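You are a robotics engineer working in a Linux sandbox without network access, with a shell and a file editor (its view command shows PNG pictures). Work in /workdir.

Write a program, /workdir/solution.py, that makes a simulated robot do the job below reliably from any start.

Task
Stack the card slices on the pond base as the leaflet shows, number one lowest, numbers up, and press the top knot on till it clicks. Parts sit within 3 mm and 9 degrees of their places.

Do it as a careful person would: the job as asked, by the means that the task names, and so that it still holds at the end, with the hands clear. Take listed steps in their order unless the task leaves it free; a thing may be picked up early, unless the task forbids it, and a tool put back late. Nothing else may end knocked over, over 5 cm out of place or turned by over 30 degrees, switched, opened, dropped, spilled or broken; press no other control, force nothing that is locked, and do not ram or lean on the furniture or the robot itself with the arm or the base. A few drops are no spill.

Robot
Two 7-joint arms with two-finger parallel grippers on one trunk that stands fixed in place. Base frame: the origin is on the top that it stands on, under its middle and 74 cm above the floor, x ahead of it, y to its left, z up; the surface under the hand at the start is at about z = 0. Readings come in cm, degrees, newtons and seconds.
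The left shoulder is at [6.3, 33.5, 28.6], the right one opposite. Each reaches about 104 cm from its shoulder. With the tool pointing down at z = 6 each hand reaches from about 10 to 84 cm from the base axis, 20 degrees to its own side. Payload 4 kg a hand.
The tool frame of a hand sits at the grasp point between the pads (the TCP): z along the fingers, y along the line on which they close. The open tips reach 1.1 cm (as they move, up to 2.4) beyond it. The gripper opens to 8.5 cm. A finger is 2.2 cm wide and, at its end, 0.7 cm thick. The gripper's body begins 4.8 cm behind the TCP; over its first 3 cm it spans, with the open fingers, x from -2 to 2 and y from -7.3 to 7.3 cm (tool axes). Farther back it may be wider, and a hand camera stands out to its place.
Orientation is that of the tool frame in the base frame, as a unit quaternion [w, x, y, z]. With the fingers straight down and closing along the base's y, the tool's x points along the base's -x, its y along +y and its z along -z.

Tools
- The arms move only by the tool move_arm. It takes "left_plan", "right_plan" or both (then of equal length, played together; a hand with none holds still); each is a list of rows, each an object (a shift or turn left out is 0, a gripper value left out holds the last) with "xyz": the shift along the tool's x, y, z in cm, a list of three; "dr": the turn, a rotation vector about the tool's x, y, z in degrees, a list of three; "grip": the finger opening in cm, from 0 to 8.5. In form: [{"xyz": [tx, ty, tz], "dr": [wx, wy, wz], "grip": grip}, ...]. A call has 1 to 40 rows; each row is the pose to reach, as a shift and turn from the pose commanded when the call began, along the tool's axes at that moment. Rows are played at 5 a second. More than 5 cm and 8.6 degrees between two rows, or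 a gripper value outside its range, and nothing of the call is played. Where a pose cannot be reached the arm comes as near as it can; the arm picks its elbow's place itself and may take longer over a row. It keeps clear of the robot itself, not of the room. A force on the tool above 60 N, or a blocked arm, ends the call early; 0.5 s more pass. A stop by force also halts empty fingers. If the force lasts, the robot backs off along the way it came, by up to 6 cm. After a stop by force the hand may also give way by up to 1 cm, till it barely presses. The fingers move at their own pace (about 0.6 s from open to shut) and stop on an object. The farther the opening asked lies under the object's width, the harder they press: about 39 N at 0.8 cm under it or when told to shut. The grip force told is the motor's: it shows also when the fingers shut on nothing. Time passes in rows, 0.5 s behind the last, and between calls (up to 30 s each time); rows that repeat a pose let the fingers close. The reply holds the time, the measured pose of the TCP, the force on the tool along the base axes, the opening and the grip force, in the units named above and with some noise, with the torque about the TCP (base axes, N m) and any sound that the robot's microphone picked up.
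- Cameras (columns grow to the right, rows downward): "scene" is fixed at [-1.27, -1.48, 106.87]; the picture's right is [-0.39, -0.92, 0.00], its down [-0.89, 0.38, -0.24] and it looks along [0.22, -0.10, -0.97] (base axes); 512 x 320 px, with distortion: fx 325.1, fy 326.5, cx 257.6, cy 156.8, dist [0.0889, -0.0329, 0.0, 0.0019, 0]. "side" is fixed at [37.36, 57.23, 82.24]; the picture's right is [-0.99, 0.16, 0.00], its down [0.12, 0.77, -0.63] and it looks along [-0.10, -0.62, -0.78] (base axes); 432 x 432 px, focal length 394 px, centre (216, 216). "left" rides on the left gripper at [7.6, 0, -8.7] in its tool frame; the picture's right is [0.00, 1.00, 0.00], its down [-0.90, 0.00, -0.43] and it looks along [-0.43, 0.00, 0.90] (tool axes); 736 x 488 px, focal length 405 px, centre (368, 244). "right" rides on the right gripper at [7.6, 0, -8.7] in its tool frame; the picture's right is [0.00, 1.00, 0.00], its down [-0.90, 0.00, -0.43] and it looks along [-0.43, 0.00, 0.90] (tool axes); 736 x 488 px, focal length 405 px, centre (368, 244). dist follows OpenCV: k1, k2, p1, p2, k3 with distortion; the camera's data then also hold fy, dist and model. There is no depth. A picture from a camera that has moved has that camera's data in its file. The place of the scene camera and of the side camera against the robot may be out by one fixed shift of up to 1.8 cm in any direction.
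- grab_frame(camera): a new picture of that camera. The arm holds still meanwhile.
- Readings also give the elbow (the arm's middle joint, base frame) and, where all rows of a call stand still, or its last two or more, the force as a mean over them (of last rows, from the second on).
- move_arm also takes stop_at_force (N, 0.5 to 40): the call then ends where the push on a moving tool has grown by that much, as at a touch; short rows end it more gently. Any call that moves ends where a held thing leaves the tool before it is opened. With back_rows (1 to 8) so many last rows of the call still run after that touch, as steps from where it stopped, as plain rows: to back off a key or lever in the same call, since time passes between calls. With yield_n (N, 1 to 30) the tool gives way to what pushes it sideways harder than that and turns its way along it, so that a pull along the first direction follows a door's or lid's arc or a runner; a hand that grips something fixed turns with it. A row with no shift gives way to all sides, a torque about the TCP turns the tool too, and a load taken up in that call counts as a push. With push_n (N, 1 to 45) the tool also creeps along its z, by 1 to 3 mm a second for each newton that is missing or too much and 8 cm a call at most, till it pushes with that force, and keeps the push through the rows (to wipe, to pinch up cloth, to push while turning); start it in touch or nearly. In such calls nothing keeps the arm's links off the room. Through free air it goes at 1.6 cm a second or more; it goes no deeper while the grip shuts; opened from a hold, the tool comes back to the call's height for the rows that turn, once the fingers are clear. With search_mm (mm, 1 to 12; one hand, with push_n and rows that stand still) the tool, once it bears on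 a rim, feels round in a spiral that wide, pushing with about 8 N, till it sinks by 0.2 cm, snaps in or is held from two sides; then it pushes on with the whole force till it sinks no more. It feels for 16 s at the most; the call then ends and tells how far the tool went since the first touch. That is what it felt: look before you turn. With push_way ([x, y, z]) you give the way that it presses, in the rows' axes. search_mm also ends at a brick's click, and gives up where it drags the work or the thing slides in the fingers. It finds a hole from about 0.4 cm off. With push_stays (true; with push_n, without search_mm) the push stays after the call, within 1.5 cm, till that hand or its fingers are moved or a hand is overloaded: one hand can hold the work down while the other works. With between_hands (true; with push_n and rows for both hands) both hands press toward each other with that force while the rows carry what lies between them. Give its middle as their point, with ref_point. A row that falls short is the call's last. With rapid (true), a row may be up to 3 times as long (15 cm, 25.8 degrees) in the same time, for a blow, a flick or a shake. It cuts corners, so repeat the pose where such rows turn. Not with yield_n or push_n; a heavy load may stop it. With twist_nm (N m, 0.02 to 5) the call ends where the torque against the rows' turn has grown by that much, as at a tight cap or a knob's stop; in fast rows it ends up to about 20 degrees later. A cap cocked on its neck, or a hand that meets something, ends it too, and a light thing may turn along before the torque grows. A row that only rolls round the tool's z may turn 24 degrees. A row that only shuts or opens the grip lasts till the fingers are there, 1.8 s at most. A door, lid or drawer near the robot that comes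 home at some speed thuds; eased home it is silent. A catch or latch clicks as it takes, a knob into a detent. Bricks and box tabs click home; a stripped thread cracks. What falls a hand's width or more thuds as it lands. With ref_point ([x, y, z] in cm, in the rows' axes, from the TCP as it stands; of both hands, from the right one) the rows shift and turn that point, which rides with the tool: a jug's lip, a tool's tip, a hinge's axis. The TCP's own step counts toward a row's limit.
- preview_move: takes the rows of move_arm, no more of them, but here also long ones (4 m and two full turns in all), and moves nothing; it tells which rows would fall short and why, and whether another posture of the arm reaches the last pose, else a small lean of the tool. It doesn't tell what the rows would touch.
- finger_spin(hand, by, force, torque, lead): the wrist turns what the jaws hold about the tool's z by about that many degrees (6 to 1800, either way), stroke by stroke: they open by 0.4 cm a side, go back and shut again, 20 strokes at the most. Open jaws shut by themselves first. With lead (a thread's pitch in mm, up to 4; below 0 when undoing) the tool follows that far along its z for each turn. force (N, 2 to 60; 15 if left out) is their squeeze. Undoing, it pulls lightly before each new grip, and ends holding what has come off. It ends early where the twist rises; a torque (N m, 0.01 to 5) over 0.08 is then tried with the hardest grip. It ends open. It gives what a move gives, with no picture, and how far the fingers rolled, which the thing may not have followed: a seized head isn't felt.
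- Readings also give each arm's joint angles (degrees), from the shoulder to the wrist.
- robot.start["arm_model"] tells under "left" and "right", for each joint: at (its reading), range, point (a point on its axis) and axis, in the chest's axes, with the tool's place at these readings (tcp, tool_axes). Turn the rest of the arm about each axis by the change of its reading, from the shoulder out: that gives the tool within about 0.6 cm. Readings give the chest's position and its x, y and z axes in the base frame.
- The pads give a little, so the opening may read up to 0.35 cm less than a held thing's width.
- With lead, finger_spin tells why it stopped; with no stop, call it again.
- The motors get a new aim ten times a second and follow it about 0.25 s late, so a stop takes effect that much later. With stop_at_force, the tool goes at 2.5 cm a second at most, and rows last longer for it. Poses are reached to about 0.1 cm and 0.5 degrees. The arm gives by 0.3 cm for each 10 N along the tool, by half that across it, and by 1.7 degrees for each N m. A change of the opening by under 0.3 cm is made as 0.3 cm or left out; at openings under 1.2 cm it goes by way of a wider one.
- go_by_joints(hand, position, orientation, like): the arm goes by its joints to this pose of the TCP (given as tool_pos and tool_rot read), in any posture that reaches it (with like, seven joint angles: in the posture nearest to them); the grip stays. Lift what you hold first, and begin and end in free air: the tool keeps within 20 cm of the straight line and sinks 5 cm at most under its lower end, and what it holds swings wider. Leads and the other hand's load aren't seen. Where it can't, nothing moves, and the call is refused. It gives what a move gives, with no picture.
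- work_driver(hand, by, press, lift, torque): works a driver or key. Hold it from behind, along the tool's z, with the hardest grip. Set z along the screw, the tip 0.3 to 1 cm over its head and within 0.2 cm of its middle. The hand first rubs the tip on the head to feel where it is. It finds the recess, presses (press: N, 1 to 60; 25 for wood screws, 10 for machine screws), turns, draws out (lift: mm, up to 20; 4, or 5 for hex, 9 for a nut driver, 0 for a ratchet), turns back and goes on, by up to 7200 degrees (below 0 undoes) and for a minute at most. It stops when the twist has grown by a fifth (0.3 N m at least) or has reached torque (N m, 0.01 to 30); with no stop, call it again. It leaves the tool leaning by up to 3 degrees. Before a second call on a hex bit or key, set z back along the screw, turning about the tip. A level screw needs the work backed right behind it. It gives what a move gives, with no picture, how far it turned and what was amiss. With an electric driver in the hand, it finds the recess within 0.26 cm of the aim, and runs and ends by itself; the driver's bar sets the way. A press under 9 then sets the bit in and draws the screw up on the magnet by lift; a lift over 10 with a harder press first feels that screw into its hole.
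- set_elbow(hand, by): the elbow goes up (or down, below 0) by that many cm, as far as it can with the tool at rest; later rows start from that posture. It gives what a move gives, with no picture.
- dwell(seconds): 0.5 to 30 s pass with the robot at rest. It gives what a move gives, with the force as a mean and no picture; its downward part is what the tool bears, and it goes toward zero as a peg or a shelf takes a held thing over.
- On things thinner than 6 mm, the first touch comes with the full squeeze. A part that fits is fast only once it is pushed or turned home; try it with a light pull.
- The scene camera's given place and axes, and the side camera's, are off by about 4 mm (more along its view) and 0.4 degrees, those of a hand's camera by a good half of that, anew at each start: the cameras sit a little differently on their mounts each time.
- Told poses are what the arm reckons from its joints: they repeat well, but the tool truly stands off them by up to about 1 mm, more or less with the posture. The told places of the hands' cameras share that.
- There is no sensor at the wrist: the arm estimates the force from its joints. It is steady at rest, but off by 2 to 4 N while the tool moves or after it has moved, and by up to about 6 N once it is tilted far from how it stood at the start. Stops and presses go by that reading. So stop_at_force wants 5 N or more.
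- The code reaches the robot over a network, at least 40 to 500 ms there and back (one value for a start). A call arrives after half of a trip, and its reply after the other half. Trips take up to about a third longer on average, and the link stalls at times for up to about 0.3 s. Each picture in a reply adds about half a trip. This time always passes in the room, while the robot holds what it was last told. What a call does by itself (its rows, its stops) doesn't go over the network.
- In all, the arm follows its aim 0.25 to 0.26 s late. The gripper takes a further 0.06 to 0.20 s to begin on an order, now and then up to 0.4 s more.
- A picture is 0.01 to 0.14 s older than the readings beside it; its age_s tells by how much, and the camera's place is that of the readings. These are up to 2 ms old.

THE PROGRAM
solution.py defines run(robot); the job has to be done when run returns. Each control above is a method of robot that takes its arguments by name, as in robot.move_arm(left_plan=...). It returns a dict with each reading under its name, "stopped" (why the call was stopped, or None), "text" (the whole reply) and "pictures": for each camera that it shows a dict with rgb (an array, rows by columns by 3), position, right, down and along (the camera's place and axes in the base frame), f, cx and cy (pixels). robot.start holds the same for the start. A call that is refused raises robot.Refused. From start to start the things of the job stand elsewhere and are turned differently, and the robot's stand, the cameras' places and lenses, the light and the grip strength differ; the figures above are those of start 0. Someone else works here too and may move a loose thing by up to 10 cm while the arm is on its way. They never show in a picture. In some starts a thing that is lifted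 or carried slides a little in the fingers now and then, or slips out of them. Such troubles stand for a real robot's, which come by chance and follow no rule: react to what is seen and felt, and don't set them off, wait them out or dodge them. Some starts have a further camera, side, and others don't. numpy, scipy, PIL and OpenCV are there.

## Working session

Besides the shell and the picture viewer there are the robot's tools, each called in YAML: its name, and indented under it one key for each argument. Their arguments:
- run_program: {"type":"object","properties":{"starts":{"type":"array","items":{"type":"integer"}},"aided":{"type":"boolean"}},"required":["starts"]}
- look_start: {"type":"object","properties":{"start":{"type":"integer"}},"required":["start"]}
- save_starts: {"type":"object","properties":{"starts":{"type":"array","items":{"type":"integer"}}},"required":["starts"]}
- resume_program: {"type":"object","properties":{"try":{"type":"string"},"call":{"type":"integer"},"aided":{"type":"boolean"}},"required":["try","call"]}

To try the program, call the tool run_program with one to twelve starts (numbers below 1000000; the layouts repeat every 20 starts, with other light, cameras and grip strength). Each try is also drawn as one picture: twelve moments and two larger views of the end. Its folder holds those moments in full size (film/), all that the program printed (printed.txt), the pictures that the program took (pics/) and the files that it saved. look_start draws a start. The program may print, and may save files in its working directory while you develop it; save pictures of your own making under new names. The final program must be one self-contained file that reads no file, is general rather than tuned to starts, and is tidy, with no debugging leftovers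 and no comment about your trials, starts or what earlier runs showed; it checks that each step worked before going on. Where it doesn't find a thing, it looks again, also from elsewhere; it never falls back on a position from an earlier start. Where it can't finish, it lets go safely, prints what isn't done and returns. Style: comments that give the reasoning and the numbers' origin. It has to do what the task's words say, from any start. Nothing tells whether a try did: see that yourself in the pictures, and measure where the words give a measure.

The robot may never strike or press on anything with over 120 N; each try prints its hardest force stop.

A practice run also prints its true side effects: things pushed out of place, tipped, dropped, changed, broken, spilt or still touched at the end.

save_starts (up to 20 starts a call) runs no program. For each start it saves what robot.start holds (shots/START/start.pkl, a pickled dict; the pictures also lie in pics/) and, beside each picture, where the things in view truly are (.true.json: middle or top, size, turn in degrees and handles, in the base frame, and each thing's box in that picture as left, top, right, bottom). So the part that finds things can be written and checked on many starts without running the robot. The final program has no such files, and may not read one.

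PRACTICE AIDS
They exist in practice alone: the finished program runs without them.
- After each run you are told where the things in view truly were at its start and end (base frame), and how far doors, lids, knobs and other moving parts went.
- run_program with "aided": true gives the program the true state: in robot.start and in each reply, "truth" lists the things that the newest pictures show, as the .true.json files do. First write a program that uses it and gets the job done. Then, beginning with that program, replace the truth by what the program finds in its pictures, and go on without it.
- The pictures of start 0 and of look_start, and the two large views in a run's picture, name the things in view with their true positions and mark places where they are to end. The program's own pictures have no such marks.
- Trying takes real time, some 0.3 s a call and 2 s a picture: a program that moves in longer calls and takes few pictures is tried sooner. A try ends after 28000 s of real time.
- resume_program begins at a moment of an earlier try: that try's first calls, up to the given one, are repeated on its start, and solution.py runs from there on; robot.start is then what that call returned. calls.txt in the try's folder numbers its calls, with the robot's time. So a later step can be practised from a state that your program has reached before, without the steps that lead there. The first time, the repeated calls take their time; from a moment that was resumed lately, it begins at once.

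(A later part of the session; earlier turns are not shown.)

```bash
cd /workdir; cat parts/50_world.py parts/60_arm.py
```

```text
# --------------------------------------------------------------------------
# What stands where, and how near a hand comes to it.
# --------------------------------------------------------------------------

def sheet(corners, step):
    """Points all over a flat four-sided face."""
    a, b, _, d = corners
    u, v = (np.linspace(0, 1, int(np.linalg.norm(side) / step) + 2) for side in (b - a, d - a))
    return (a + u[:, None, None] * (b - a) + v[None, :, None] * (d - a)).reshape(-1, 3)


def skin_of(number):
    """Points about 4 mm apart on a part's surface."""
    if number == KNOT:
        return np.r_[knot_solid()[::4], ring(KNOT_RADIUS, KNOT_RADIUS, KNOT_SHOULDER / 2, n=12)]
    rim, middle = RIM[number], middle_of(number) * [1, 1, 0]
    face = [spaced(middle + share * (rim - middle), 0.8) + THICK * UP for share in (0.25, 0.5, 0.75)]
    wall = [spaced(rim, 0.4) + z * UP for z in (0, THICK / 2, THICK)]
    return np.concatenate(face + wall + solids_of(number)[1:])


def balls(points, radius=0.0):
    return np.c_[points, np.full(len(points), radius)]


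SKIN = {number: skin_of(number) for number in PARTS}
POSTS_SKIN = np.concatenate([rectangle(POST, POST, z) for z in np.arange(0, POST_HEIGHT + 0.1, 0.55)]
                            + [ring(PEG, PEG, z, n=8) for z in (PEG_TOP - 0.5, PEG_TOP)]
                            + [ring(DOWEL, DOWEL, z, HOLE_GAP, 6) for z in np.linspace(0, DOWEL_TOP, 12)])
LEAFLET_SKIN = np.concatenate([sheet(leaflet_face(4.0), 0.5), sheet(leaflet_face(), 1.0)]
                              + [spaced(leaflet_solid()[corners], 1.0) for corners in ([0, 3, 5], [1, 2, 4])])
WALL_BEHIND, WALL_RIGHT = 40.0, 67.0  # from the board's middle
# The mast between the arms and the two columns that they stand on, as rows of balls.
TRUNK = np.concatenate([balls(np.linspace((0, 0, 0), (0, 0, 70), 30), 7.5)]
                       + [balls(np.linspace((6, y, 0), (6, y, 30), 16), 5.5) for y in (-33, 33)])


class Hand:
    """A hand, with what it holds, as blocks in the tool frame."""

    def __init__(self, opening, load=None, held=None):
        blocks = finger_blocks(opening) + HAND_BODY
        if load:
            (x0, y0, z0), (x1, y1, z1) = SKIN[load].min(0), SKIN[load].max(0)
            blocks = blocks + [apply(held, block((x0, x1, y0, y1, z0), (x0, x1, y0, y1, z1)))]
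        blocks = np.array(blocks)
        a, b, c = (blocks[:, corners] for corners in ([0, 4, 0, 2, 0, 1], [1, 5, 1, 3, 2, 3], [2, 6, 4, 6, 4, 5]))
        normals = unit(np.cross(b - a, c - a))
        normals *= np.sign(np.sum(normals * (a - blocks.mean(1, keepdims=True)), -1, keepdims=True))
        self.normals, self.offsets = normals.reshape(-1, 3), np.sum(normals * a, -1).ravel()
        self.corners = blocks.reshape(-1, 3)
        self.low, self.high = self.corners.min(0), self.corners.max(0)

    def room(self, T, obstacles):
        """The distance to the nearest of these balls, if that is under 2 cm."""
        local, margin = apply(inv(T), obstacles[:, :3]), obstacles[:, 3:] + 2
        near = ((local > self.low - margin) & (local < self.high + margin)).all(1)
        if not near.any():
            return 2.0
        sides = (local[near] @ self.normals.T - self.offsets).reshape(near.sum(), -1, 6)
        beyond = np.maximum(np.maximum(sides[..., ::2], sides[..., 1::2]), 0)  # each pair of opposite faces
        return min(2.0, np.min(np.linalg.norm(beyond, axis=2).min(1) - obstacles[near, 3]))

    def lowest(self, T):
        return apply(T, self.corners)[:, 2].min()


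EMPTY_HANDS = [Hand(opening) for opening in np.arange(0, FULL_OPEN + 0.05, 0.1)]


def hand_of(opening):
    return EMPTY_HANDS[int(round(10 * np.clip(opening, 0, FULL_OPEN)))]


class World:
    def __init__(self):
        self.board = self.leaflet = self.base = None
        self.parts = {}   # the poses of the loose parts, by number
        self.stack = 0    # how many parts are on the post

    def seat(self, number):
        return self.base @ shift(z=POST_HEIGHT if number == KNOT else (number - 1) * THICK)

    def stack_solids(self):
        solids = [apply(self.base, s) for s in post_solids()]
        return solids + [apply(self.seat(n), s) for n in range(1, self.stack + 1) for s in solids_of(n)]

    def ground(self, points):
        """The height of the table, the board or the pond under these points."""
        on_board = (abs(apply(inv(self.board), points)[..., :2]) < BOARD[:2]).all(-1)
        oval = (apply(inv(self.base), points)[..., :2] - [POND[3], 0]) / POND[:2]
        return np.where(np.sum(oval**2, -1) < 1, BOARD[2] + POND[2], on_board * BOARD[2])

    def air_under(self, number, T):
        """The gap between a part and what it should rest on; below 0 it would be sunk in."""
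        points = apply(T, SKIN[number])
        return np.min(points[:, 2] - self.ground(points))


class Obstacles:
    """All that a hand must keep off just now, but for the part that it is after."""

    def __init__(self, world, other_arm, but=None):
        self.world = world
        self.things, self.steps = np.r_[TRUNK, other_arm], np.zeros((0, 4))
        if world.base is not None:
            loose = [apply(T, SKIN[n]) for n, T in world.parts.items() if n != but]
            fixed = [apply(world.base, POSTS_SKIN), apply(world.leaflet, LEAFLET_SKIN)]
            self.things = np.r_[self.things, balls(np.concatenate(loose + fixed))]
            stacked = [apply(world.seat(n), SKIN[n]) for n in range(1, world.stack + 1)]
            edges = [apply(world.board, spaced(rectangle(*BOARD), 0.5)), apply(world.base, spaced(POND_RIM, 0.5))]
            self.steps = balls(np.concatenate(stacked + edges))

    def room(self, hand, T):
        """The hand's distance from the things and from the walls just beyond the table."""
        room = hand.room(T, self.things)
        if self.world.base is None:
            return room
        corners = apply(inv(self.world.board) @ T, hand.corners)
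        return min(room, WALL_BEHIND - corners[:, 0].max(), WALL_RIGHT + corners[:, 1].min())

    def air(self, hand, T):
        """The hand's height over the table, the board, the pond and the stack."""
        corners = apply(T, hand.corners)
        ground = self.world.ground(corners) if self.world.base is not None else 0
        return min(hand.room(T, self.steps), np.min(corners[:, 2] - ground))

# --------------------------------------------------------------------------
# Moving an arm.
# --------------------------------------------------------------------------

UPPER_ARM, FOREARM, WRIST = 42.08, 31.43, 30.95  # from the arm model's joint axes
ROW_SHIFT, ROW_TURN = 4.5, 8.0                   # a row may have 5 cm and 8.6 degrees
OVER_POST = BOARD[2] + POND[2] + PEG_TOP + 3.0   # long ways are made above this height
TOUCH = 7.0                                      # N; the force reading is off by up to 4 N while the arm moves


class Setback(Exception):
    """A step did not work out."""


def lifted(T, by):
    return shift(z=by) @ T


def straight(start, goal, step=ROW_SHIFT):
    distance, angle = gap(start, goal)
    count = int(max(1, np.ceil(distance / step), np.ceil(angle / ROW_TURN)))
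    return [between(start, goal, (i + 1) / count) for i in range(count)]


class Arm:
    def __init__(self, robot, side, world):
        self.robot, self.side, self.world = robot, side, world
        self.outward = 1 if side == "left" else -1
        model = robot.start["arm_model"][side]
        self.limits = np.array(model["range"])
        self.signs = np.array([-self.outward, 1, self.outward, 1, self.outward, 1, self.outward])  # mirror images
        self.shoulder = np.array(robot.start["chest position"]) + [*model["point"][0][:2], 0]
        self.park = hand_pose((35, 45 * self.outward, 42), 120 * self.outward)  # the upper arm stands upright there
        self.other = None
        self.load, self.held = None, None   # the number of the part in the hand and its pose in the tool frame
        self.mount = MOUNT
        self.bias = np.zeros(3)             # from the tool's reading to where the camera's data have it
        self.note(robot.start)
        self.at = self.real                 # the commanded pose, from which rows count

    def note(self, reply):
        w, x, y, z = reply[self.side + "_tool_rot"]
        self.real = pose(reply[self.side + "_tool_pos"] + self.bias, Rotation.from_quat([x, y, z, w]).as_matrix())
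        self.joints = np.array(reply[self.side + "_joint angles"])
        self.opening = reply[self.side + "_opening"]
        self.force = np.array(reply[self.side + "_contact_force"])  #DBG
        self.squeeze = reply[self.side + "_finger_force"]

    def picture(self):
        return self.robot.grab_frame(camera=self.side)["pictures"][self.side]

    def look(self):
        view = View(self.picture(), self.mount, self.opening)
        change = (view.tool - self.real)[:3, 3] / 2  # by halves, as readings scatter by 0.2 mm
        self.bias, self.at, self.real = self.bias + change, pose(change) @ self.at, view.tool
        if self.load:
            view.hide([apply(view.tool @ self.held, s) for s in solids_of(self.load)])
        return view

    def posture(self, T):
        """The joint angles for a pose with the elbow straight up, or None if it is out of reach."""
        way = T[:3, 3] - WRIST * T[:3, 2] - self.shoulder
        length = np.linalg.norm(way)
        cos = (length**2 - UPPER_ARM**2 - FOREARM**2) / (2 * UPPER_ARM * FOREARM)
        if abs(cos) >= 1:
            return None
        bend = np.arccos(cos)
        lean = np.arccos(way[2] / length) - np.arctan2(FOREARM * np.sin(bend), UPPER_ARM + FOREARM * cos)
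        heading, lean, bend = np.degrees([np.arctan2(way[1], way[0]), lean, bend])
        M = (turn("z", heading) @ turn("y", lean + bend)).T @ T
        side = np.degrees(np.arctan2(M[1, 2], M[0, 2]))
        flex = tilt_of(M)
        roll = np.degrees(np.arctan2(M[0, 1] - M[1, 0], -M[0, 0] - M[1, 1]))  # of the fifth and last joint together
        if abs(side) > 90 and flex < 60:  # a nearly straight wrist bends backwards rather than turning round
            side, flex = wrap(side + 180), -flex
        q = np.r_[heading, lean, 0, bend, side, flex, roll - side] * self.signs
        return q if (q[:6] > self.limits[:6, 0] + 2).all() and (q[:6] < self.limits[:6, 1] - 2).all() else None

    def chain(self, q):
        """The frames of the elbow, the wrist and the tool at these joint angles."""
        a = q * self.signs
        elbow = pose(self.shoulder) @ turn("z", a[0]) @ turn("y", a[1]) @ turn("z", a[2]) @ shift(z=UPPER_ARM)
        wrist = elbow @ turn("y", a[3]) @ shift(z=FOREARM)
        return elbow, wrist, wrist @ turn("z", a[4]) @ turn("y", a[5]) @ turn("z", a[6] + 180) @ shift(z=WRIST)

    def strain(self, T):
        """A cost for nearing a joint's limit or a straight wrist, where the arm follows badly."""
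        q = self.posture(T)
        if q is None:
            return np.inf
        # With a straight wrist the fifth and last joints share one axis, and the elbow makes up for it.
        roll = abs(q[6] + q[4] * np.interp(abs(q[5]), (10, 25), (1, 0)))
        if max(roll, abs(q[6] + q[4])) > 165:
            return np.inf
        return 0.1 * (max(roll - 125, 0) + max(abs(q[4]) - 80, 0) + 0.6 * max(25 - q[5], 0) + max(q[5] - 100, 0)
                      + 3 * max(q[3] - 136, 0) + max(35 - q[3], 0))

    def bulk(self, q):
        """The arm as a row of balls."""
        elbow, wrist, tool = self.chain(q)
        links = [self.shoulder, elbow[:3, 3], wrist[:3, 3], apply(tool, (0, 0, -10))]
        return np.concatenate([balls(np.linspace(a, b, 12), 6.0) for a, b in zip(links, links[1:])]
                              + [balls(apply(tool, [(0, 0, -3), (5, 0, -11)]), 8.0)])

    def obstacles(self, but=None):
        return Obstacles(self.world, self.other.bulk(self.other.joints), but or self.load)

    def polar(self, T):
        """A pose as the wrist's bearing and distance from the shoulder, the TCP's height, and a lean and roll."""
        x, y, _ = T[:3, 3] - WRIST * T[:3, 2] - self.shoulder
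        bearing = np.degrees(np.arctan2(y, x))
        M = turn("z", -bearing) @ T @ turn("x", 180)
        lean = unit(np.cross(UP, M[:3, 2])) * np.radians(tilt_of(M))
        return np.r_[bearing, np.hypot(x, y), T[2, 3], lean[:2], yaw_of(rotation(-lean) @ M[:3, :3])]

    def swing(self, start, goal, bulge):
        """Rows that swing about the shoulder, so that the wrist keeps its distance and doesn't wind up."""
        first, last = self.polar(start), self.polar(goal)
        rows, before = [start], start
        for share in np.linspace(0, 1, 160)[1:]:
            bearing, distance, height, x, y, roll = first + share * (last - first)
            distance += bulge * np.sin(np.pi * share)
            T = (pose(self.shoulder) @ turn("z", bearing) @ pose((distance, 0, 0), rotation((x, y, 0)))
                 @ turn("z", roll) @ turn("x", 180) @ shift(z=WRIST))
            T[2, 3] = height
            distance, angle = gap(rows[-1], T)
            if distance > ROW_SHIFT or angle > ROW_TURN:
                rows.append(before)
            before = T
        return rows[1:] + [goal]

    def route(self, start, goal, hand, obstacles):
        """Rows from start to goal that keep the hand clear, or None: straight if it is near, else up and over."""
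        def room(T):
            return min(obstacles.room(hand, T), obstacles.air(hand, T))

        distance, angle = gap(start, goal)
        ways = [straight(start, goal)] if distance < 14 and angle < 35 else []
        for extra, bulge in ((0, 0), (0, 7), (0, -7), (6, 0), (14, 0), (14, 7), (14, -7)):
            top, over = (lifted(T, max(OVER_POST + extra - hand.lowest(T), 0.01)) for T in (start, goal))
            ways.append(straight(start, top) + self.swing(top, over, bulge) + straight(over, goal))
        needed = min(1.0, 0.7 * room(start), 0.7 * room(goal)) - 0.05
        for rows in ways:
            steps = [T for a, b in zip([start] + rows, rows) for T in straight(a, b, 2.3)]
            if all(self.posture(T) is not None and room(T) >= needed for T in steps):
                return rows
        return None

    def plan_of(self, poses):
        moves = [inv(self.at) @ T for T in poses]
        return [{"xyz": D[:3, 3].tolist(), "dr": np.degrees(rotvec(D[:3, :3])).tolist()} for D in moves]

    def reaches(self, poses):
        """Ask the robot, which also knows where it would meet itself."""
        picked = np.unique(np.linspace(0, len(poses) - 1, 40).round().astype(int))
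        try:
            reply = self.robot.preview_move(**{self.side + "_plan": self.plan_of([poses[i] for i in picked])})
        except self.robot.Refused:
            return False
        return "fall short" not in reply["text"]

    def play(self, poses, grip=None, **options):
        """Go through these poses, in as many calls as it takes. Gives the last reply."""
        while True:
            count = 1
            while count < min(40, len(poses)) and gap(self.at, poses[count])[1] < 160:
                count += 1
            plan = self.plan_of(poses[:count])
            if grip is not None:
                plan[0]["grip"] = float(np.clip(grip, 0, FULL_OPEN))
            reply = self.robot.move_arm(**{self.side + "_plan": plan}, **options)
            self.note(reply)
            distance, angle = gap(self.real, poses[count - 1])
            # Each move ends about 0.5 mm off at random, so the reading only nudges what is known to be commanded.
            arrived = not reply["stopped"] and distance < 0.4 and angle < 1.5
            self.at = between(poses[count - 1], self.real, 0.2) if arrived else self.real
            if self.load and self.squeeze < 3 and grip is None:
                self.load = None
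                raise Setback("it slipped out of the fingers")
            if reply["stopped"] or count == len(poses):
                return reply
            poses = straight(self.at, poses[count]) + poses[count + 1:]

    def move(self, poses, grip=None):
        """A move through free air, which has to arrive."""
        reply = self.play(poses, grip)
        distance, angle = gap(self.at, poses[-1])
        if reply["stopped"] or distance > 1.0 or angle > 3:
            raise Setback(f"the {self.side} hand did not arrive ({reply['stopped'] or 'it fell short'})")

    def feel(self, goal, step=0.5):
        """Go slowly until the hand arrives or meets something. Gives the distance that is left."""
        self.play(straight(self.at, goal, step) + [goal], stop_at_force=TOUCH)
        return gap(self.real, goal)[0]

    def travel(self, goal, grip=None):
        hand = Hand(max(self.opening, grip or 0), self.load, self.held)
        rows = self.route(self.at, goal, hand, self.obstacles())
        if rows is None:
            raise Setback(f"the {self.side} hand has no free way")
        self.move(rows, grip)

    def rise(self, by, step=2.0):
        self.move(straight(self.at, lifted(self.at, by), step))

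    def set_grip(self, opening):
        self.play([self.at], opening)

    def raise_elbow(self):
        """The plans count on an elbow that is up. Bring it there if it leans or the arm is twisted."""
        goal = self.at if self.posture(self.at) is not None else hand_pose(self.at[:3, 3], 25 * self.outward)
        wanted = self.posture(goal)
        if wanted is None:
            return
        now, then = (self.chain(q)[0][:3, 3] for q in (self.joints, wanted))
        if np.linalg.norm(now - then) > 12 or abs(self.joints - wanted).max() > 60:
            x, y, z, w = Rotation.from_matrix(goal[:3, :3]).as_quat()
            try:
                self.note(self.robot.go_by_joints(hand=self.side, position=goal[:3, 3].tolist(),
                                                  orientation=[w, x, y, z], like=wanted.tolist()))
                self.at = self.real
            except self.robot.Refused:
                pass

    def retire(self):
        if gap(self.at, self.park)[0] > 2:
            self.travel(self.park)
            self.raise_elbow()
```

```bash
cd /workdir; cat parts/70_plan.py; cat dev/hooks.py dev/load.py dev/mk.sh
```

```text
# --------------------------------------------------------------------------
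# Choosing a grasp that works both where a part lies and where it has to go.
# --------------------------------------------------------------------------

HOVER, LOOK = 5.0, 13.0   # distances from which the hand looks at a part before it takes it
RELEASE = 0.9             # how much wider than a part the fingers open to let it go


class Grasp:
    """The tool's pose in a part's frame, the width between the pads and a cost for how poorly it holds."""

    def __init__(self, tool, width, cost, exact=True):
        self.tool, self.width, self.cost = tool, width, cost
        self.exact = exact  # else it only serves to lay the part down somewhere better


def slice_grasps(number, T):
    """Slices are taken by their edge, with the hand upright or pitched about the closing line."""
    up = T[2, :3]  # in the slice's frame
    if number in BODY:
        lines = [(heading, aside) for heading in (0, 180) for aside in (0, -1.5, 1.5, -3, 3)]
    else:
        level = np.degrees(np.arctan2(up[1], up[0]))  # closing along the line that it leans about
        lines = [(heading, 0) for heading in [*range(0, 360, 15), level, level + 180]]
    for heading, aside in lines:
        frame = shift(middle_of(number)[0] + aside) @ turn("z", heading)
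        rim = apply(inv(frame), SKIN[number])
        width = 2 * (DISC[number] if number in DISC else rim[abs(rim[:, 0]) < 0.7, 1].max())
        slope = np.degrees(np.arcsin(up @ frame[:3, 1]))
        cost = 1.5 * abs(aside)
        if number == EYES and 7 < abs(wrap(2 * heading)) / 2 < 70:
            cost += 4  # a pad would rest on an eye, which stands 38 degrees off the beak's line
        for roll in [0] + ([-slope / 2, -0.75 * slope, -slope] if abs(slope) > 6 else []):
            sin, cos = abs(np.sin(np.radians(roll))), np.cos(np.radians(roll))
            across = width * cos + THICK * sin
            for pitch in range(-50, 51, 10):
                for bite in (0.82, 0.62, 0.42):  # how far down the wall the pads' lowest corners reach
                    # A pitched pad touches only near its lower corner, so the wall is put there.
                    side, inset = (1 if pitch >= 0 else -1), np.interp(abs(pitch), (0, 20), (PAD_HALF, 0.6))
                    tool = (frame @ shift(side * inset, 0, THICK / 2) @ turn("x", roll)
                            @ shift(z=THICK / 2 - bite - width / 2 * sin) @ turn("y", pitch) @ DOWN
                            @ shift(side * PAD_HALF, 0, -tip_reach(across)))
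                    yield Grasp(tool, across, cost + 0.06 * abs(pitch) + 0.4 * abs(roll) + 14 * (0.82 - bite),
                                exact=abs(roll) < 8 and abs(aside) < 2)


def knot_grasps(T):
    """The knot is taken across its barrel, with the pads clear of its foot; failing that, any way."""
    reach, barrel = tip_reach(2 * KNOT_RADIUS), np.outer(np.linspace(0, KNOT_SHOULDER, 15), UP)
    up = np.degrees(np.arctan2(T[2, 1], T[2, 0]))
    pad = np.array([(-PAD_HALF, 0, reach), (PAD_HALF, 0, reach)])
    for round_it in ((0, -15, 15, -30, 30) if tilt_of(T) > 30 else range(0, 360, 30)):
        for slant in range(0, 101, 10):  # between the fingers and the knot's axis
            for flip in (0, 180):
                axes = turn("z", up + round_it) @ turn("y", slant) @ DOWN @ turn("z", flip)
                for beyond in (0.7, 0.5):  # how far the pads pass the knot's axis
                    corners = apply(inv(turn("z", up + round_it)) @ axes, pad)
                    place = (-beyond - corners[:, 0].min() if slant else 0, 0, 0.2 - corners[:, 2].min())
                    tool = pose(apply(turn("z", up + round_it), place)) @ axes
                    line = apply(inv(tool), barrel)
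                    touch = KNOT_SHOULDER * np.mean((abs(line[:, 0]) < PAD_HALF - 0.1) & (line[:, 2] < reach - 0.1))
                    if touch > 0.4:
                        yield Grasp(tool, 2 * KNOT_RADIUS, 5 * (1.2 - touch) + 0.02 * slant + 5 * (0.7 - beyond))
    middle = apply(T, middle_of(KNOT))
    for yaw in range(0, 360, 15):
        for pitch in (0, -15, 15):
            for beyond in (0.65, 0.4):
                tool = inv(T) @ hand_pose(middle, yaw, pitch) @ shift(z=beyond - reach + 0.02 * abs(pitch))
                skew = abs(tool[2, 1])  # 0: across the barrel, 1: from end to end
                width = np.ptp(apply(inv(tool), knot_solid())[:, 1])
                yield Grasp(tool, width, 25 * skew * (1 - skew) + 3 * skew + 0.1 * abs(pitch) + 10 * (0.65 - beyond), False)


class Plan:
    def __init__(self, arm, grasp, opening):
        self.arm, self.grasp, self.opening = arm, grasp, opening
        self.target = self.way = None


def backed(T, by):
    return T @ shift(z=-by)


def over_post(T, target):
    """The hand's pose T, lifted till a part that it holds at the target pose is higher than the post."""
    return lifted(T, max(OVER_POST - target[2, 3], 0))


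def pose_cost(arm, obstacles, hands, T, others):
    """A cost for having the hand at T and at the other poses on its way; infinite if it can't be there."""
    cost = max(arm.strain(P) for P in [T] + others)
    if cost == np.inf or min(obstacles.air(hand, T) for hand in hands) < 0.08:
        return np.inf
    room = min(obstacles.room(hands[0], P) for P in [T] + others)
    return cost + 4 * max(0.9 - room, 0) + 15 * max(0.45 - room, 0) if room > 0.1 else np.inf


def pick_cost(plan, number, T, obstacles):
    pick, hands = T @ plan.grasp.tool, (hand_of(plan.opening), hand_of(plan.grasp.width))
    cost = pose_cost(plan.arm, obstacles, hands, pick, [backed(pick, HOVER), backed(pick, LOOK), lifted(pick, LOOK)])
    return cost if cost < np.inf and hands[0].room(pick, balls(apply(T, SKIN[number]))) > 0.15 else np.inf


def best_target(arm, obstacles, grasp, targets):
    """The cost and pose of the best of the targets, each (cost, pose), for a part held like this."""
    best, hands = (np.inf, None), (hand_of(grasp.width + RELEASE), hand_of(grasp.width))
    for cost, T in targets:
        if cost < best[0]:
            # If a finger tip lands first, the part drops the last 2 mm.
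            cost += pose_cost(arm, obstacles, hands, lifted(T @ grasp.tool, 0.2), [over_post(T @ grasp.tool, T)])
            if cost < best[0]:
                best = (cost, T)
    return best


def plans(number, T, targets, arms, world, exact=True):
    """Ways to take a part from T to one of the target poses, the best first."""
    grasps = [g for g in (knot_grasps(T) if number == KNOT else slice_grasps(number, T)) if g.exact or not exact]
    obstacles = {arm: Obstacles(world, arm.other.bulk(arm.other.posture(arm.other.park)), number) for arm in arms}
    queue = []
    for arm in arms:
        for grasp in grasps:
            pick = T @ grasp.tool
            if pick[2, 2] < -0.45:  # the hand comes from above
                # Other things equal, the nearer arm, and a hand that need not turn far.
                cost = grasp.cost - 0.03 * arm.outward * T[1, 3] + 0.005 * gap(arm.at, pick)[1]
                for slack, extra in ((1.6, 0), (0.7, 2)):
                    queue.append((cost + extra, len(queue), Plan(arm, grasp, min(grasp.width + slack, FULL_OPEN))))
    heapq.heapify(queue)
    while queue:  # the costs that take long to work out are added only to plans that still lead
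        cost, index, plan = heapq.heappop(queue)
        arm, grasp = plan.arm, plan.grasp
        if plan.target is None:
            cost += pick_cost(plan, number, T, obstacles[arm])
            if cost < np.inf:
                extra, plan.target = best_target(arm, obstacles[arm], grasp, targets)
                if plan.target is not None:
                    heapq.heappush(queue, (cost + extra, index, plan))
            continue
        pick, place = T @ grasp.tool, over_post(plan.target @ grasp.tool, plan.target)
        there = arm.route(arm.at, backed(pick, LOOK), hand_of(max(plan.opening, arm.opening)), obstacles[arm])
        on = there and arm.route(lifted(pick, HOVER), place, Hand(grasp.width, number, inv(grasp.tool)), obstacles[arm])
        if on:
            plan.way = there + straight(there[-1], pick) + on + straight(place, plan.target @ grasp.tool)
            yield plan


def seat_targets(number, world):
    """The knot is round and may sit any way round."""
    return [(0, world.seat(number) @ turn("z", yaw)) for yaw in (range(0, 360, 15) if number == KNOT else [0])]


def rest_targets(number, world):
    """Poses in which to let a part go on the most open spot of the board, so that it comes to rest face up."""
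    spots = apply(world.board, table_grid(BOARD[2], 0.5, (-10, 8, -26, 26)).reshape(-1, 3))
    things = [apply(T, SKIN[n][::5]) for n, T in world.parts.items() if n != number] + [apply(world.base, POND_RIM)]
    room = np.linalg.norm(spots[:, None, :2] - np.concatenate(things)[:, :2], axis=-1).min(1)
    spot = spots[np.argmax(np.minimum(room, 10) - 0.1 * np.linalg.norm(spots - world.base[:3, 3], axis=1))]
    if number == KNOT:
        leans = [(0.05 * abs(roll), turn("y", 90) @ turn("z", spin) @ turn("y", roll))
                 for roll in (0, -20, 20) for spin in range(0, 360, 30)]
    else:
        leans = [(0.3 * abs(a) + 0.3 * abs(b), turn("x", a) @ turn("y", b))
                 for a in (0, -10, 10, -20, 20) for b in (0, -12, 12)]
    targets = []
    for cost, lean in leans:
        for yaw in range(0, 360, 45):
            T = turn("z", yaw) @ lean @ pose(-middle_of(number))
            for drop in (0.1, 0.5):
                targets.append((cost + 5 * drop, pose(spot + (drop - apply(T, SKIN[number])[:, 2].min()) * UP) @ T))
    return sorted(targets, key=lambda target: target[0])
# debugging hooks, appended to the parts in the development build
import sys,pickle,traceback,time
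np.set_printoptions(precision=2,suppress=True,linewidth=200)
NUM={(7.4,4.0):1,(9.4,5.2):2,(10.8,5.8):3,(11.8,5.6):4,(12.0,4.8):5,(11.9,3.6):6,(3.0,3.0):7,(3.8,3.8):8,(6.2,4.5):9,(4.8,4.8):10,(4.4,4.4):11,(3.3,3.3):12,(1.8,1.8):13,(42.0,19.3):'L',(66.0,31.0):'B',(17.6,12.8):'P'}
class Rec:
    def __init__(s,robot):
        s.r=robot;s.log=[];s.start=robot.start;s.Refused=robot.Refused;s.truth={};s.n=0;s.t=0;s.eat(robot.start)
    def eat(s,rep):
        for t in rep.get('truth',[]):
            k=NUM.get(tuple(t['size'][:2]))
            if k: s.truth[k]=t
        s.t=rep.get('time_s',s.t)
    def __getattr__(s,n):
        f=getattr(s.r,n)
        def g(**k):
            s.n+=1
            rep=f(**k); s.eat(rep); s.log.append((s.n,n,k,rep))
            if n!='grab_frame' and n!='preview_move' and rep['text'].split(']]')[-1].strip(): print('    [%d %s]'%(s.n,n),rep['text'].split(']]')[-1].strip()[:150].replace('\n',' | '))
            return rep
        return g
REC=None
def _true(k,T):
    t=REC.truth.get(k)
    if not t: return ''
    xs=np.concatenate(solids_of(k)); c=apply(T,(xs.min(0)+xs.max(0))/2)
    return 'err %s yaw %.1f tilt %.1f/%.1f'%(c-t['centre'],wrap(yaw_of(T)-t['yaw']),tilt_of(T),t.get('tilt',0))
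def dbg_world(job):
    w=job.world; print('base',w.base[:3,3],round(yaw_of(w.base),1),'leaflet',w.leaflet[:2,3],'board',w.board[:2,3])
    for k in sorted(w.parts): print('  part',k,w.parts[k][:3,3],'%.2f'%job.trust[k],_true(k,w.parts[k]))
def dbg_plan(job,k,p,final):
    pk=job.world.parts[k]@p.grasp.tool
    print('[%d t=%.0f] PLAN %d %s %s at %s cost %.1f lean %.0f/%.0f'%(REC.n,REC.t,k,p.arm.side,'' if final else 'RELAY',job.world.parts[k][:3,3],p.grasp.cost,180-tilt_of(pk),180-tilt_of(p.target@p.grasp.tool)))
def dbg_part(job,k,T,merit): print('  [%d] refit merit %.2f'%(REC.n,merit),T[:3,3],'tilt %.1f'%tilt_of(T),_true(k,T))
def dbg_held(job,arm,f):
    D=f.pose@inv(arm.held); c=middle_of(arm.load)
    print('  [%d] held q %.2f seen %s shift'%(REC.n,quality(f),f.seen),apply(f.pose,c)-apply(arm.held,c),'turn',np.degrees(rotvec(D[:3,:3])),'open %.2f'%arm.opening,_true(arm.load,arm.real@f.pose))
def dbg_base(job,f):
    t=REC.truth.get('P'); top=apply(f.pose,PEG_TOP*UP); e=''
    if t: e='err %s'%(top-apply(pose(t['centre'])@turn('z',t['yaw']),(-POND[3],0,7.6)))
    print('  [%d] base q %.2f'%(REC.n,quality(f)),f.seen,'moved',top-apply(job.world.base,PEG_TOP*UP),'yaw %.1f'%yaw_of(f.pose),e)
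def dbg_thread(job,arm,above): print('  [%d] above off'%REC.n,(arm.real-above)[:3,3],'%.2f'%gap(arm.real,above)[1],'force',arm.force,'q',arm.joints.round())
_run=run
def run(robot):
    global REC
    out=sys.stdout; sys.stdout=open('log.txt','w',buffering=1); REC=Rec(robot)
    try: _run(REC)
    except Exception: traceback.print_exc(file=sys.stdout)
    finally:
        print('END calls',REC.n,'t',REC.t,'cpu',time.process_time())
        pickle.dump((REC.start,REC.log),open('log.pkl','wb'))
import glob,pickle,sys,json,time
for _f in sorted(glob.glob('/workdir/parts/*.py')): exec(compile(open(_f).read(),_f,'exec'))
np.set_printoptions(precision=3,suppress=True,linewidth=200)
sys.path.insert(0,'/workdir/dev')
from vis import hcat,vcat,rect
NUM={(7.4,4.0):1,(9.4,5.2):2,(10.8,5.8):3,(11.8,5.6):4,(12.0,4.8):5,(11.9,3.6):6,(3.0,3.0):7,(3.8,3.8):8,(6.2,4.5):9,(4.8,4.8):10,(4.4,4.4):11,(3.3,3.3):12,(1.8,1.8):13,(42.0,19.3):'L',(66.0,31.0):'B',(17.6,12.8):'P'}
def truth_of(lst): return {NUM[tuple(t['size'][:2])]:t for t in lst}
def true_pose(k,t):
    T=pose(t['centre'])@turn('z',t['yaw'])
    if k=='P': return T@shift(-POND[3],0,-7.65+POND[2]-0.05)
    if k==13: return T
    xs=np.concatenate(solids_of(k))[:,0]
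    return T@shift(-(xs.min()+xs.max())/2,0,-.5)
def pictures(run):
    st,log=pickle.load(open(run+'/log.pkl','rb')); last=st; out=[]
    for n,k,rep in log:
        if n=='grab_frame':
            h=k['camera']
            if h in('left','right'): out.append((h,rep['pictures'][h],last[h+'_opening'],truth_of(rep.get('truth',[]))))
        elif 'left_opening' in rep: last=rep
    return st,out
def draw(view,edges,box=None,z=2,reach=None,pad=15):
    P=np.concatenate([view.project(e.points) for e in edges])
    lo=np.clip(P.min(0)-pad,0,view.size-20).astype(int); hi=np.clip(P.max(0)+pad,lo+20,view.size).astype(int)
    if box: lo,hi=np.array(box[:2]),np.array(box[2:])
    if z is None: z=240/max(hi-lo)
    im=cv2.resize(view.image[lo[1]:hi[1],lo[0]:hi[0],::-1].astype(np.uint8),None,fx=z,fy=z,interpolation=cv2.INTER_CUBIC)
    for e in edges:
        e=e.where(view.shows(view.project(e.points)))
        if not len(e.points): continue
        o,c=find_edge(view,e,2.0)
        for p,oo,cc in zip(view.project(e.points),o,c):
            q=((p-lo+.5)*z-.5)*16
            cv2.circle(im,(int(q[0]),int(q[1])),14,(255,0,0) if abs(oo)<.9 and cc>.5 else (255,0,255),-1,cv2.LINE_AA,4)
    return im
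def calib(p,op):
    v=View(p,MOUNT,op); v.hidden[:]=0; v.camera=MOUNT.copy(); v.eye=MOUNT[:3,3]
    f=fit(finger_edges,np.eye(4),[v],(.2,.2,.2,.25,.25,.25),reach=.35,rounds=8,pivot=MOUNT[:3,3])
    return inv(f.pose)@MOUNT
def true_leaflet(t): return pose([*t['centre'][:2],0])@turn('z',t['yaw']+90)@shift(-9.65)
def true_world(TT):
    w=World(); w.base=true_pose('P',TT['P']); w.leaflet=true_leaflet(TT['L']); w.board=pose([*TT['B']['centre'][:2],0])@turn('z',TT['B']['yaw']+90); return w
def centre_of(k,T):
    xs=np.concatenate(solids_of(k)); return apply(T,(xs.min(0)+xs.max(0))/2)
cd /workdir; cat parts/*.py dev/hooks.py > solution.py; python3 -m pyflakes solution.py 2>/dev/null | head; python3 -c "import solution"
```

```bash
cd /workdir; cat parts/80_job.py; ls runs tmp
```

```text
# --------------------------------------------------------------------------
# The job.
# --------------------------------------------------------------------------

SURVEY_HEIGHT = 34.0   # well over the leaflet, whose place isn't known at first
SQUEEZE = 1.3          # the fingers press hardest from 0.8 cm under a thing's width


def name_of(number):
    return "the top knot" if number == KNOT else f"slice {number}"


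class Job:
    def __init__(self, robot):
        self.world = World()
        self.left, self.right = self.arms = [Arm(robot, side, self.world) for side in ("left", "right")]
        self.left.other, self.right.other = self.right, self.left
        self.trust = {}   # how sure each loose part's pose is

    # ---- Looking about.

    def lookouts(self):
        """Arms and poses from which to see the table; the first four show all of it."""
        for x, ys, turned in ((33, (42, 12), 0), (42, (24, 0), 50), (24, (18, -4), -30), (42, (42,), -40)):
            for arm in self.arms:
                for y in ys:
                    yield arm, hand_pose((x, y * arm.outward, SURVEY_HEIGHT), (90 + turned) * arm.outward, 8)

    def get_ready(self):
        for arm in self.arms:
            arm.move(straight(arm.at, lifted(arm.at, max(SURVEY_HEIGHT - arm.at[2, 3], 0))), FULL_OPEN)
        for arm in sorted(self.arms, key=lambda arm: -arm.outward * arm.at[1, 3]):
            arm.raise_elbow()
            arm.retire()

    def survey(self):
        """Calibrate the cameras and find the board, the leaflet, the base and the loose parts."""
        world, pictures, mounts = self.world, [], {arm: [] for arm in self.arms}
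        for arm, T in self.lookouts():
            try:
                arm.other.retire()
                arm.travel(T)
            except Setback:
                continue
            pictures.append((arm, arm.picture(), arm.opening))
            mounts[arm].append(camera_mount(*pictures[-1][1:]))
            arm.mount = max(mounts[arm], key=lambda entry: entry[1])[0]
            if len(pictures) < 4:
                continue
            views = [View(picture, arm.mount, opening) for arm, picture, opening in pictures]
            board, base = find_board(views), find_base(views, 0)
            leaflet = None if board is None else find_leaflet(views, board)
            if base is not None and leaflet is not None:
                world.board, world.leaflet, world.base = board, leaflet, base
                for view in views:
                    self.study(view)
                dbg_world(self)  #DBG
                return
        raise Setback("the pond base, its board or the leaflet was not found")

    def study(self, view):
        """Bring the loose parts up to date with a picture. Gives the numbers of those that it shows."""
        world = self.world
        view.hide(world.stack_solids() + [apply(world.leaflet, leaflet_solid())])
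        found = find_slices(view, SLICES[world.stack:], world)
        seen = [number for number in found if self.accept(view, number, *found[number])]
        knot = find_knot(view, world)
        return seen + [KNOT] * bool(knot and self.accept(view, KNOT, *knot))

    def accept(self, view, number, merit, T):
        """Take a finding for true unless a surer one speaks against it. Near pictures count more."""
        parts, middle = self.world.parts, apply(T, middle_of(number))
        trust = merit + 0.005 * view.scale(middle)
        rivals = [n for n, P in parts.items() if np.linalg.norm(apply(P, middle_of(n)) - middle) < 1.5]
        if any(self.trust[n] > trust for n in rivals) or (number in parts and trust < min(self.trust[number], 0.85)):
            return number in rivals
        for n in rivals:
            del parts[n]
        parts[number], self.trust[number] = T, trust
        return True

    def search(self, number, near):
        """Look for a part that isn't where it was, first from the places nearest to that."""
        self.world.parts.pop(number, None)
        for arm, T in sorted(self.lookouts(), key=lambda entry: np.linalg.norm(entry[1][:3, 3] - near)):
            try:
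                arm.other.retire()
                arm.travel(T, FULL_OPEN)
            except Setback:
                continue
            if number in self.study(arm.look()) and self.trust[number] > 0.8:
                return
        if number not in self.world.parts:
            raise Setback("it was not found")

    # ---- Taking a part.

    def choose(self, number):
        """A plan that ends on the post or, failing that, on a spot where the part can be taken afresh."""
        world = self.world
        for targets, final in ((seat_targets, True), (rest_targets, False)):
            options = plans(number, world.parts[number], targets(number, world), self.arms, world, exact=final)
            for plan in itertools.islice(options, 25):
                plan.arm.other.retire()
                if plan.arm.reaches(plan.way):
                    dbg_plan(self, number, plan, final)  #DBG
                    return plan
                print("  refused by preview", plan.arm.side, plan.grasp.cost)  #DBG
        raise Setback("no hand can take it where it lies")

    def refit(self, number, views):
        """A loose part's pose from near pictures, with its merit."""
        T, pivot = self.world.parts[number], middle_of(number)
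        if number == KNOT:
            found = fit(knot_edges, T, views, (0.3, 0.3, 0.3, 8.0, 8.0, 8.0), 0.2, pivot=pivot)
        else:
            found = fit_slice(views, T, number, reach=0.25)
        return found.pose, merit_of(found, number, views, self.world)

    def approach(self, number):
        """Bring open fingers round a part, looking on the way, for somebody may move it. Gives the plan or None."""
        world = self.world
        plan, before = self.choose(number), world.parts[number]
        arm, tool, views = plan.arm, plan.grasp.tool, []
        for distance in (LOOK, HOVER):
            arm.travel(backed(before @ tool, distance), plan.opening)
            views.append(arm.look())
            T, merit = self.refit(number, views)
            dbg_part(self, number, T, merit)  #DBG
            self.trust = {n: min(trust, 0.95) for n, trust in self.trust.items()}
            seen = self.study(views[-1])
            if merit > 0.75:
                world.parts[number], self.trust[number] = T, merit + 0.1
            elif number not in seen:
                self.search(number, before[:3, 3])
                return None
            T = world.parts[number]
            if number == KNOT:
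                T = world.parts[number] = spun_like(T, before)
            moved, turned = gap(before @ tool, T @ tool)
            if merit <= 0.75 or moved > 1.5 or turned > 12 or pick_cost(plan, number, T, arm.obstacles(number)) == np.inf:
                print("  replan", merit, moved, turned)  #DBG
                return None
            before = T
        left = arm.feel(T @ tool)
        view = arm.look()
        there = fit(edges_of_part(number), T, [view], (0.15, 0.15, 0.05, 2.0, 2.0, 3.0), 0.3, pivot=middle_of(number))
        dbg_part(self, number, there.pose, quality(there))  #DBG
        if left < 0.3 and quality(there) > 0.6 and gap(there.pose @ tool, T @ tool)[0] < 0.4:
            world.parts[number] = there.pose
            return plan
        print("  backing off", left)  #DBG
        arm.move(straight(arm.at, backed(arm.at, LOOK)))
        self.trust[number] = 0
        if number not in self.study(arm.look()):
            self.search(number, T[:3, 3])
        return None

    def take(self, number):
        world = self.world
        for _ in range(6):
            if number not in world.parts:
                self.search(number, world.base[:3, 3])
            plan = self.approach(number)
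            if plan:
                break
        else:
            raise Setback("it did not stay where it was seen")
        arm = plan.arm
        arm.set_grip(plan.grasp.width - SQUEEZE)
        print("  grip", number, "width %.2f opening %.2f" % (plan.grasp.width, arm.opening), arm.squeeze, arm.force)  #DBG
        if abs(arm.opening - plan.grasp.width) > 0.6:
            raise Setback("the fingers did not close on it")
        arm.load, arm.held = number, inv(arm.real) @ world.parts.pop(number)
        arm.rise(HOVER, 1.7)
        self.weigh_up(arm)
        return arm

    def weigh_up(self, arm):
        """Measure how the part sits between the fingers, where it may have slid."""
        number, pivot = arm.load, middle_of(arm.load)
        views = [arm.look().from_tool()]
        spread = (0.3, 0.1, 0.2, 3.0, 6.0, 6.0)
        found = fit(edges_of_part(number), arm.held, views, spread, 0.35, 8, pivot=pivot)
        dbg_held(self, arm, found)  #DBG
        if quality(found) < 0.6:
            raise Setback("it is not seen between the fingers")
        arm.held = found.pose

    # ---- Putting it down.

    def sights(self, arm, place):
        """Pictures of the post from both sides, with the hand turned much as at that place, so the arm's errors cancel."""
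        top, views = apply(self.world.base, PEG_TOP * UP), []
        upright = pose(rot=rotation(unit(np.cross(place[:3, 2], -UP)) * np.radians(180 - tilt_of(place)))) @ place
        hand, obstacles = Hand(arm.opening, arm.load, arm.held), arm.obstacles()
        for side in sorted((6, -6), key=lambda side: side * (arm.at[:3, 3] - top) @ place[:3, 1]):
            for share, aside in itertools.product((0, 0.3, 0.6, 1), (1, 0.6)):
                rot = between(place, upright, share)[:3, :3]
                # In the camera's frame the post's top is to stand beside the held part, and 6 cm beyond it.
                T = pose(top - rot @ apply(MOUNT, (aside * side, -1.5, 19)), rot)
                rows = arm.strain(T) < 5 and arm.route(arm.at, T, hand, obstacles)
                if rows:
                    arm.move(rows)
                    views.append(arm.look())
                    break
        return views

    def sight(self, arm, place):
        world, spread = self.world, (0.3, 0.3, 0.1, 0.1, 0.1, 1.0)
        found = fit(base_edges(world.stack), world.base, self.sights(arm, place), spread, 0.4, 8, pivot=PEG_TOP * UP)
        dbg_base(self, found)  #DBG
        if quality(found) < 0.5:
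            raise Setback("the post is not where it was")
        world.base = found.pose

    def target_for(self, arm, targets):
        return best_target(arm, arm.obstacles(), Grasp(inv(arm.held), arm.opening, 0), targets)[1]

    def let_go(self, arm):
        arm.load = None
        arm.set_grip(arm.opening + RELEASE)

    def lay_down(self, arm):
        number = arm.load
        print("  lay down")  #DBG
        target = self.target_for(arm, rest_targets(number, self.world))
        if target is None:
            raise Setback("there is no room to lay it down")
        place = target @ inv(arm.held)
        arm.travel(lifted(place, 3))
        arm.feel(place)
        self.let_go(arm)
        arm.move(straight(arm.at, backed(arm.at, LOOK)))
        if number not in self.study(arm.look()):
            self.search(number, target[:3, 3])

    def line_up(self, arm):
        """Bring the held part just over the post's tip. Gives the hand's pose at the seat, or None if it can't get there."""
        world, number = self.world, arm.load
        seat = self.target_for(arm, seat_targets(number, world))
        if seat is None:
            return None
        self.sight(arm, seat @ inv(arm.held))
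        seat = spun_like(world.seat(number), seat) if number == KNOT else world.seat(number)
        start = lifted(seat, apply(world.base, PEG_TOP * UP)[2] - seat[2, 3] + 0.8)
        arm.travel(lifted(start @ inv(arm.held), 1.5))
        self.weigh_up(arm)
        if number == KNOT:
            seat, start = (spun_like(T, arm.at @ arm.held) for T in (seat, start))
        if self.target_for(arm, [(0, seat)]) is None:
            return None
        arm.move(straight(arm.at, start @ inv(arm.held)))
        dbg_thread(self, arm, start @ inv(arm.held))  #DBG
        return seat @ inv(arm.held)

    def thread(self, arm, place):
        """Guide a slice down the post to its seat; let go of early, it would tip and jam."""
        world, number, start = self.world, arm.load, arm.at
        left = arm.feel(place)
        print("  thread left %.2f" % left, arm.force, "off", (arm.real - place)[:3, 3])  #DBG
        if left > 0.6:
            arm.look()  #DBG
            arm.move(straight(arm.at, lifted(start, 2), 1.0))
            return False
        self.let_go(arm)
        arm.rise(6)
        view, seat = arm.look(), world.seat(number)
        view.hide([apply(world.base, s) for s in post_solids()[:2]])
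        found = fit(slice_edges(number), seat, [view], (0.03, 0.03, 1.0, 2.0, 2.0, 3.0), 0.3)
        print("  seated", (inv(seat) @ found.pose)[:3, 3], "%.1f" % gap(seat, found.pose)[1], found.score, found.seen)  #DBG
        return True

    def press(self, arm, place):
        left = arm.feel(place, 0.2)
        print("  knot left %.2f" % left, (arm.real - place)[:3, 3], arm.force)  #DBG
        down = (arm.at[:3, :3].T @ -UP).tolist()
        for force in (12, 22, 32):
            reply = arm.play([arm.at] * 8, push_n=force, push_way=down)
            print("  push", force, (arm.real - place)[:3, 3], arm.force, reply["text"].split("]]")[-1], list(reply)[18:])  #DBG
            arm.look()  #DBG
        self.let_go(arm)
        arm.rise(6)
        arm.look()
        return True

    def recover(self):
        """After a setback: let go of what is not held properly and get the hands up, straight off the post."""
        for arm in self.arms:
            height = Hand(arm.opening, arm.load, arm.held).lowest(arm.at)
            if height < OVER_POST - 1:
                if not arm.load:
                    arm.set_grip(arm.opening + (RELEASE if arm.squeeze > 3 else 0))
                arm.rise(OVER_POST - height)

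    def add(self, number):
        """Put the next part on the post."""
        misses = 0
        for _ in range(10):
            try:
                arm = next((arm for arm in self.arms if arm.load), None) or self.take(number)
                place = self.line_up(arm) if misses < 3 else None
                if place is None:
                    misses = 0
                    self.lay_down(arm)
                elif self.press(arm, place) if number == KNOT else self.thread(arm, place):
                    self.world.stack = number
                    return
                else:
                    misses += 1
            except Setback as setback:
                print(f"{name_of(number)}: {setback}; trying again")
                misses += 1
                self.recover()
        raise Setback("it would not go on")


def spun_like(T, other):
    """The round knot's pose T, turned about its own axis to be most like another."""
    x = (inv(T) @ other)[:2, :2]
    return T @ turn("z", np.degrees(np.arctan2(x[1, 0] - x[0, 1], x[0, 0] + x[1, 1])))


def run(robot):
    job = Job(robot)
    job.get_ready()
    job.survey()
    for number in PARTS:
        job.add(number)
    for arm in job.arms:
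        arm.retire()
runs:
002_start0
003_start0
004_start23
004_start29
005_start25
005_start26
005_start27
005_start30
005_start33
005_start35
006_start1
006_start14
006_start2
007_start1
007_start11
007_start12
007_start2
007_start3
007_start9

tmp:
T.pkl
a.py
bad0.pkl
bad1.pkl
base1.py
base2.py
bias.py
cal.py
cal0.pkl
det1.py
det2.py
fin1.py
fin2.py
fin3.py
hand1.py
inh.py
k1.py
knot1.py
leaf1.py
leaf2.py
m.png
m2.png
m3.png
mont.py
o0
o1
ov.py
ov0.png
ov1.png
p.sh
plan1.py
prof
shape.py
shape2.py
tab.py
track.py
wall.py
why.py
```

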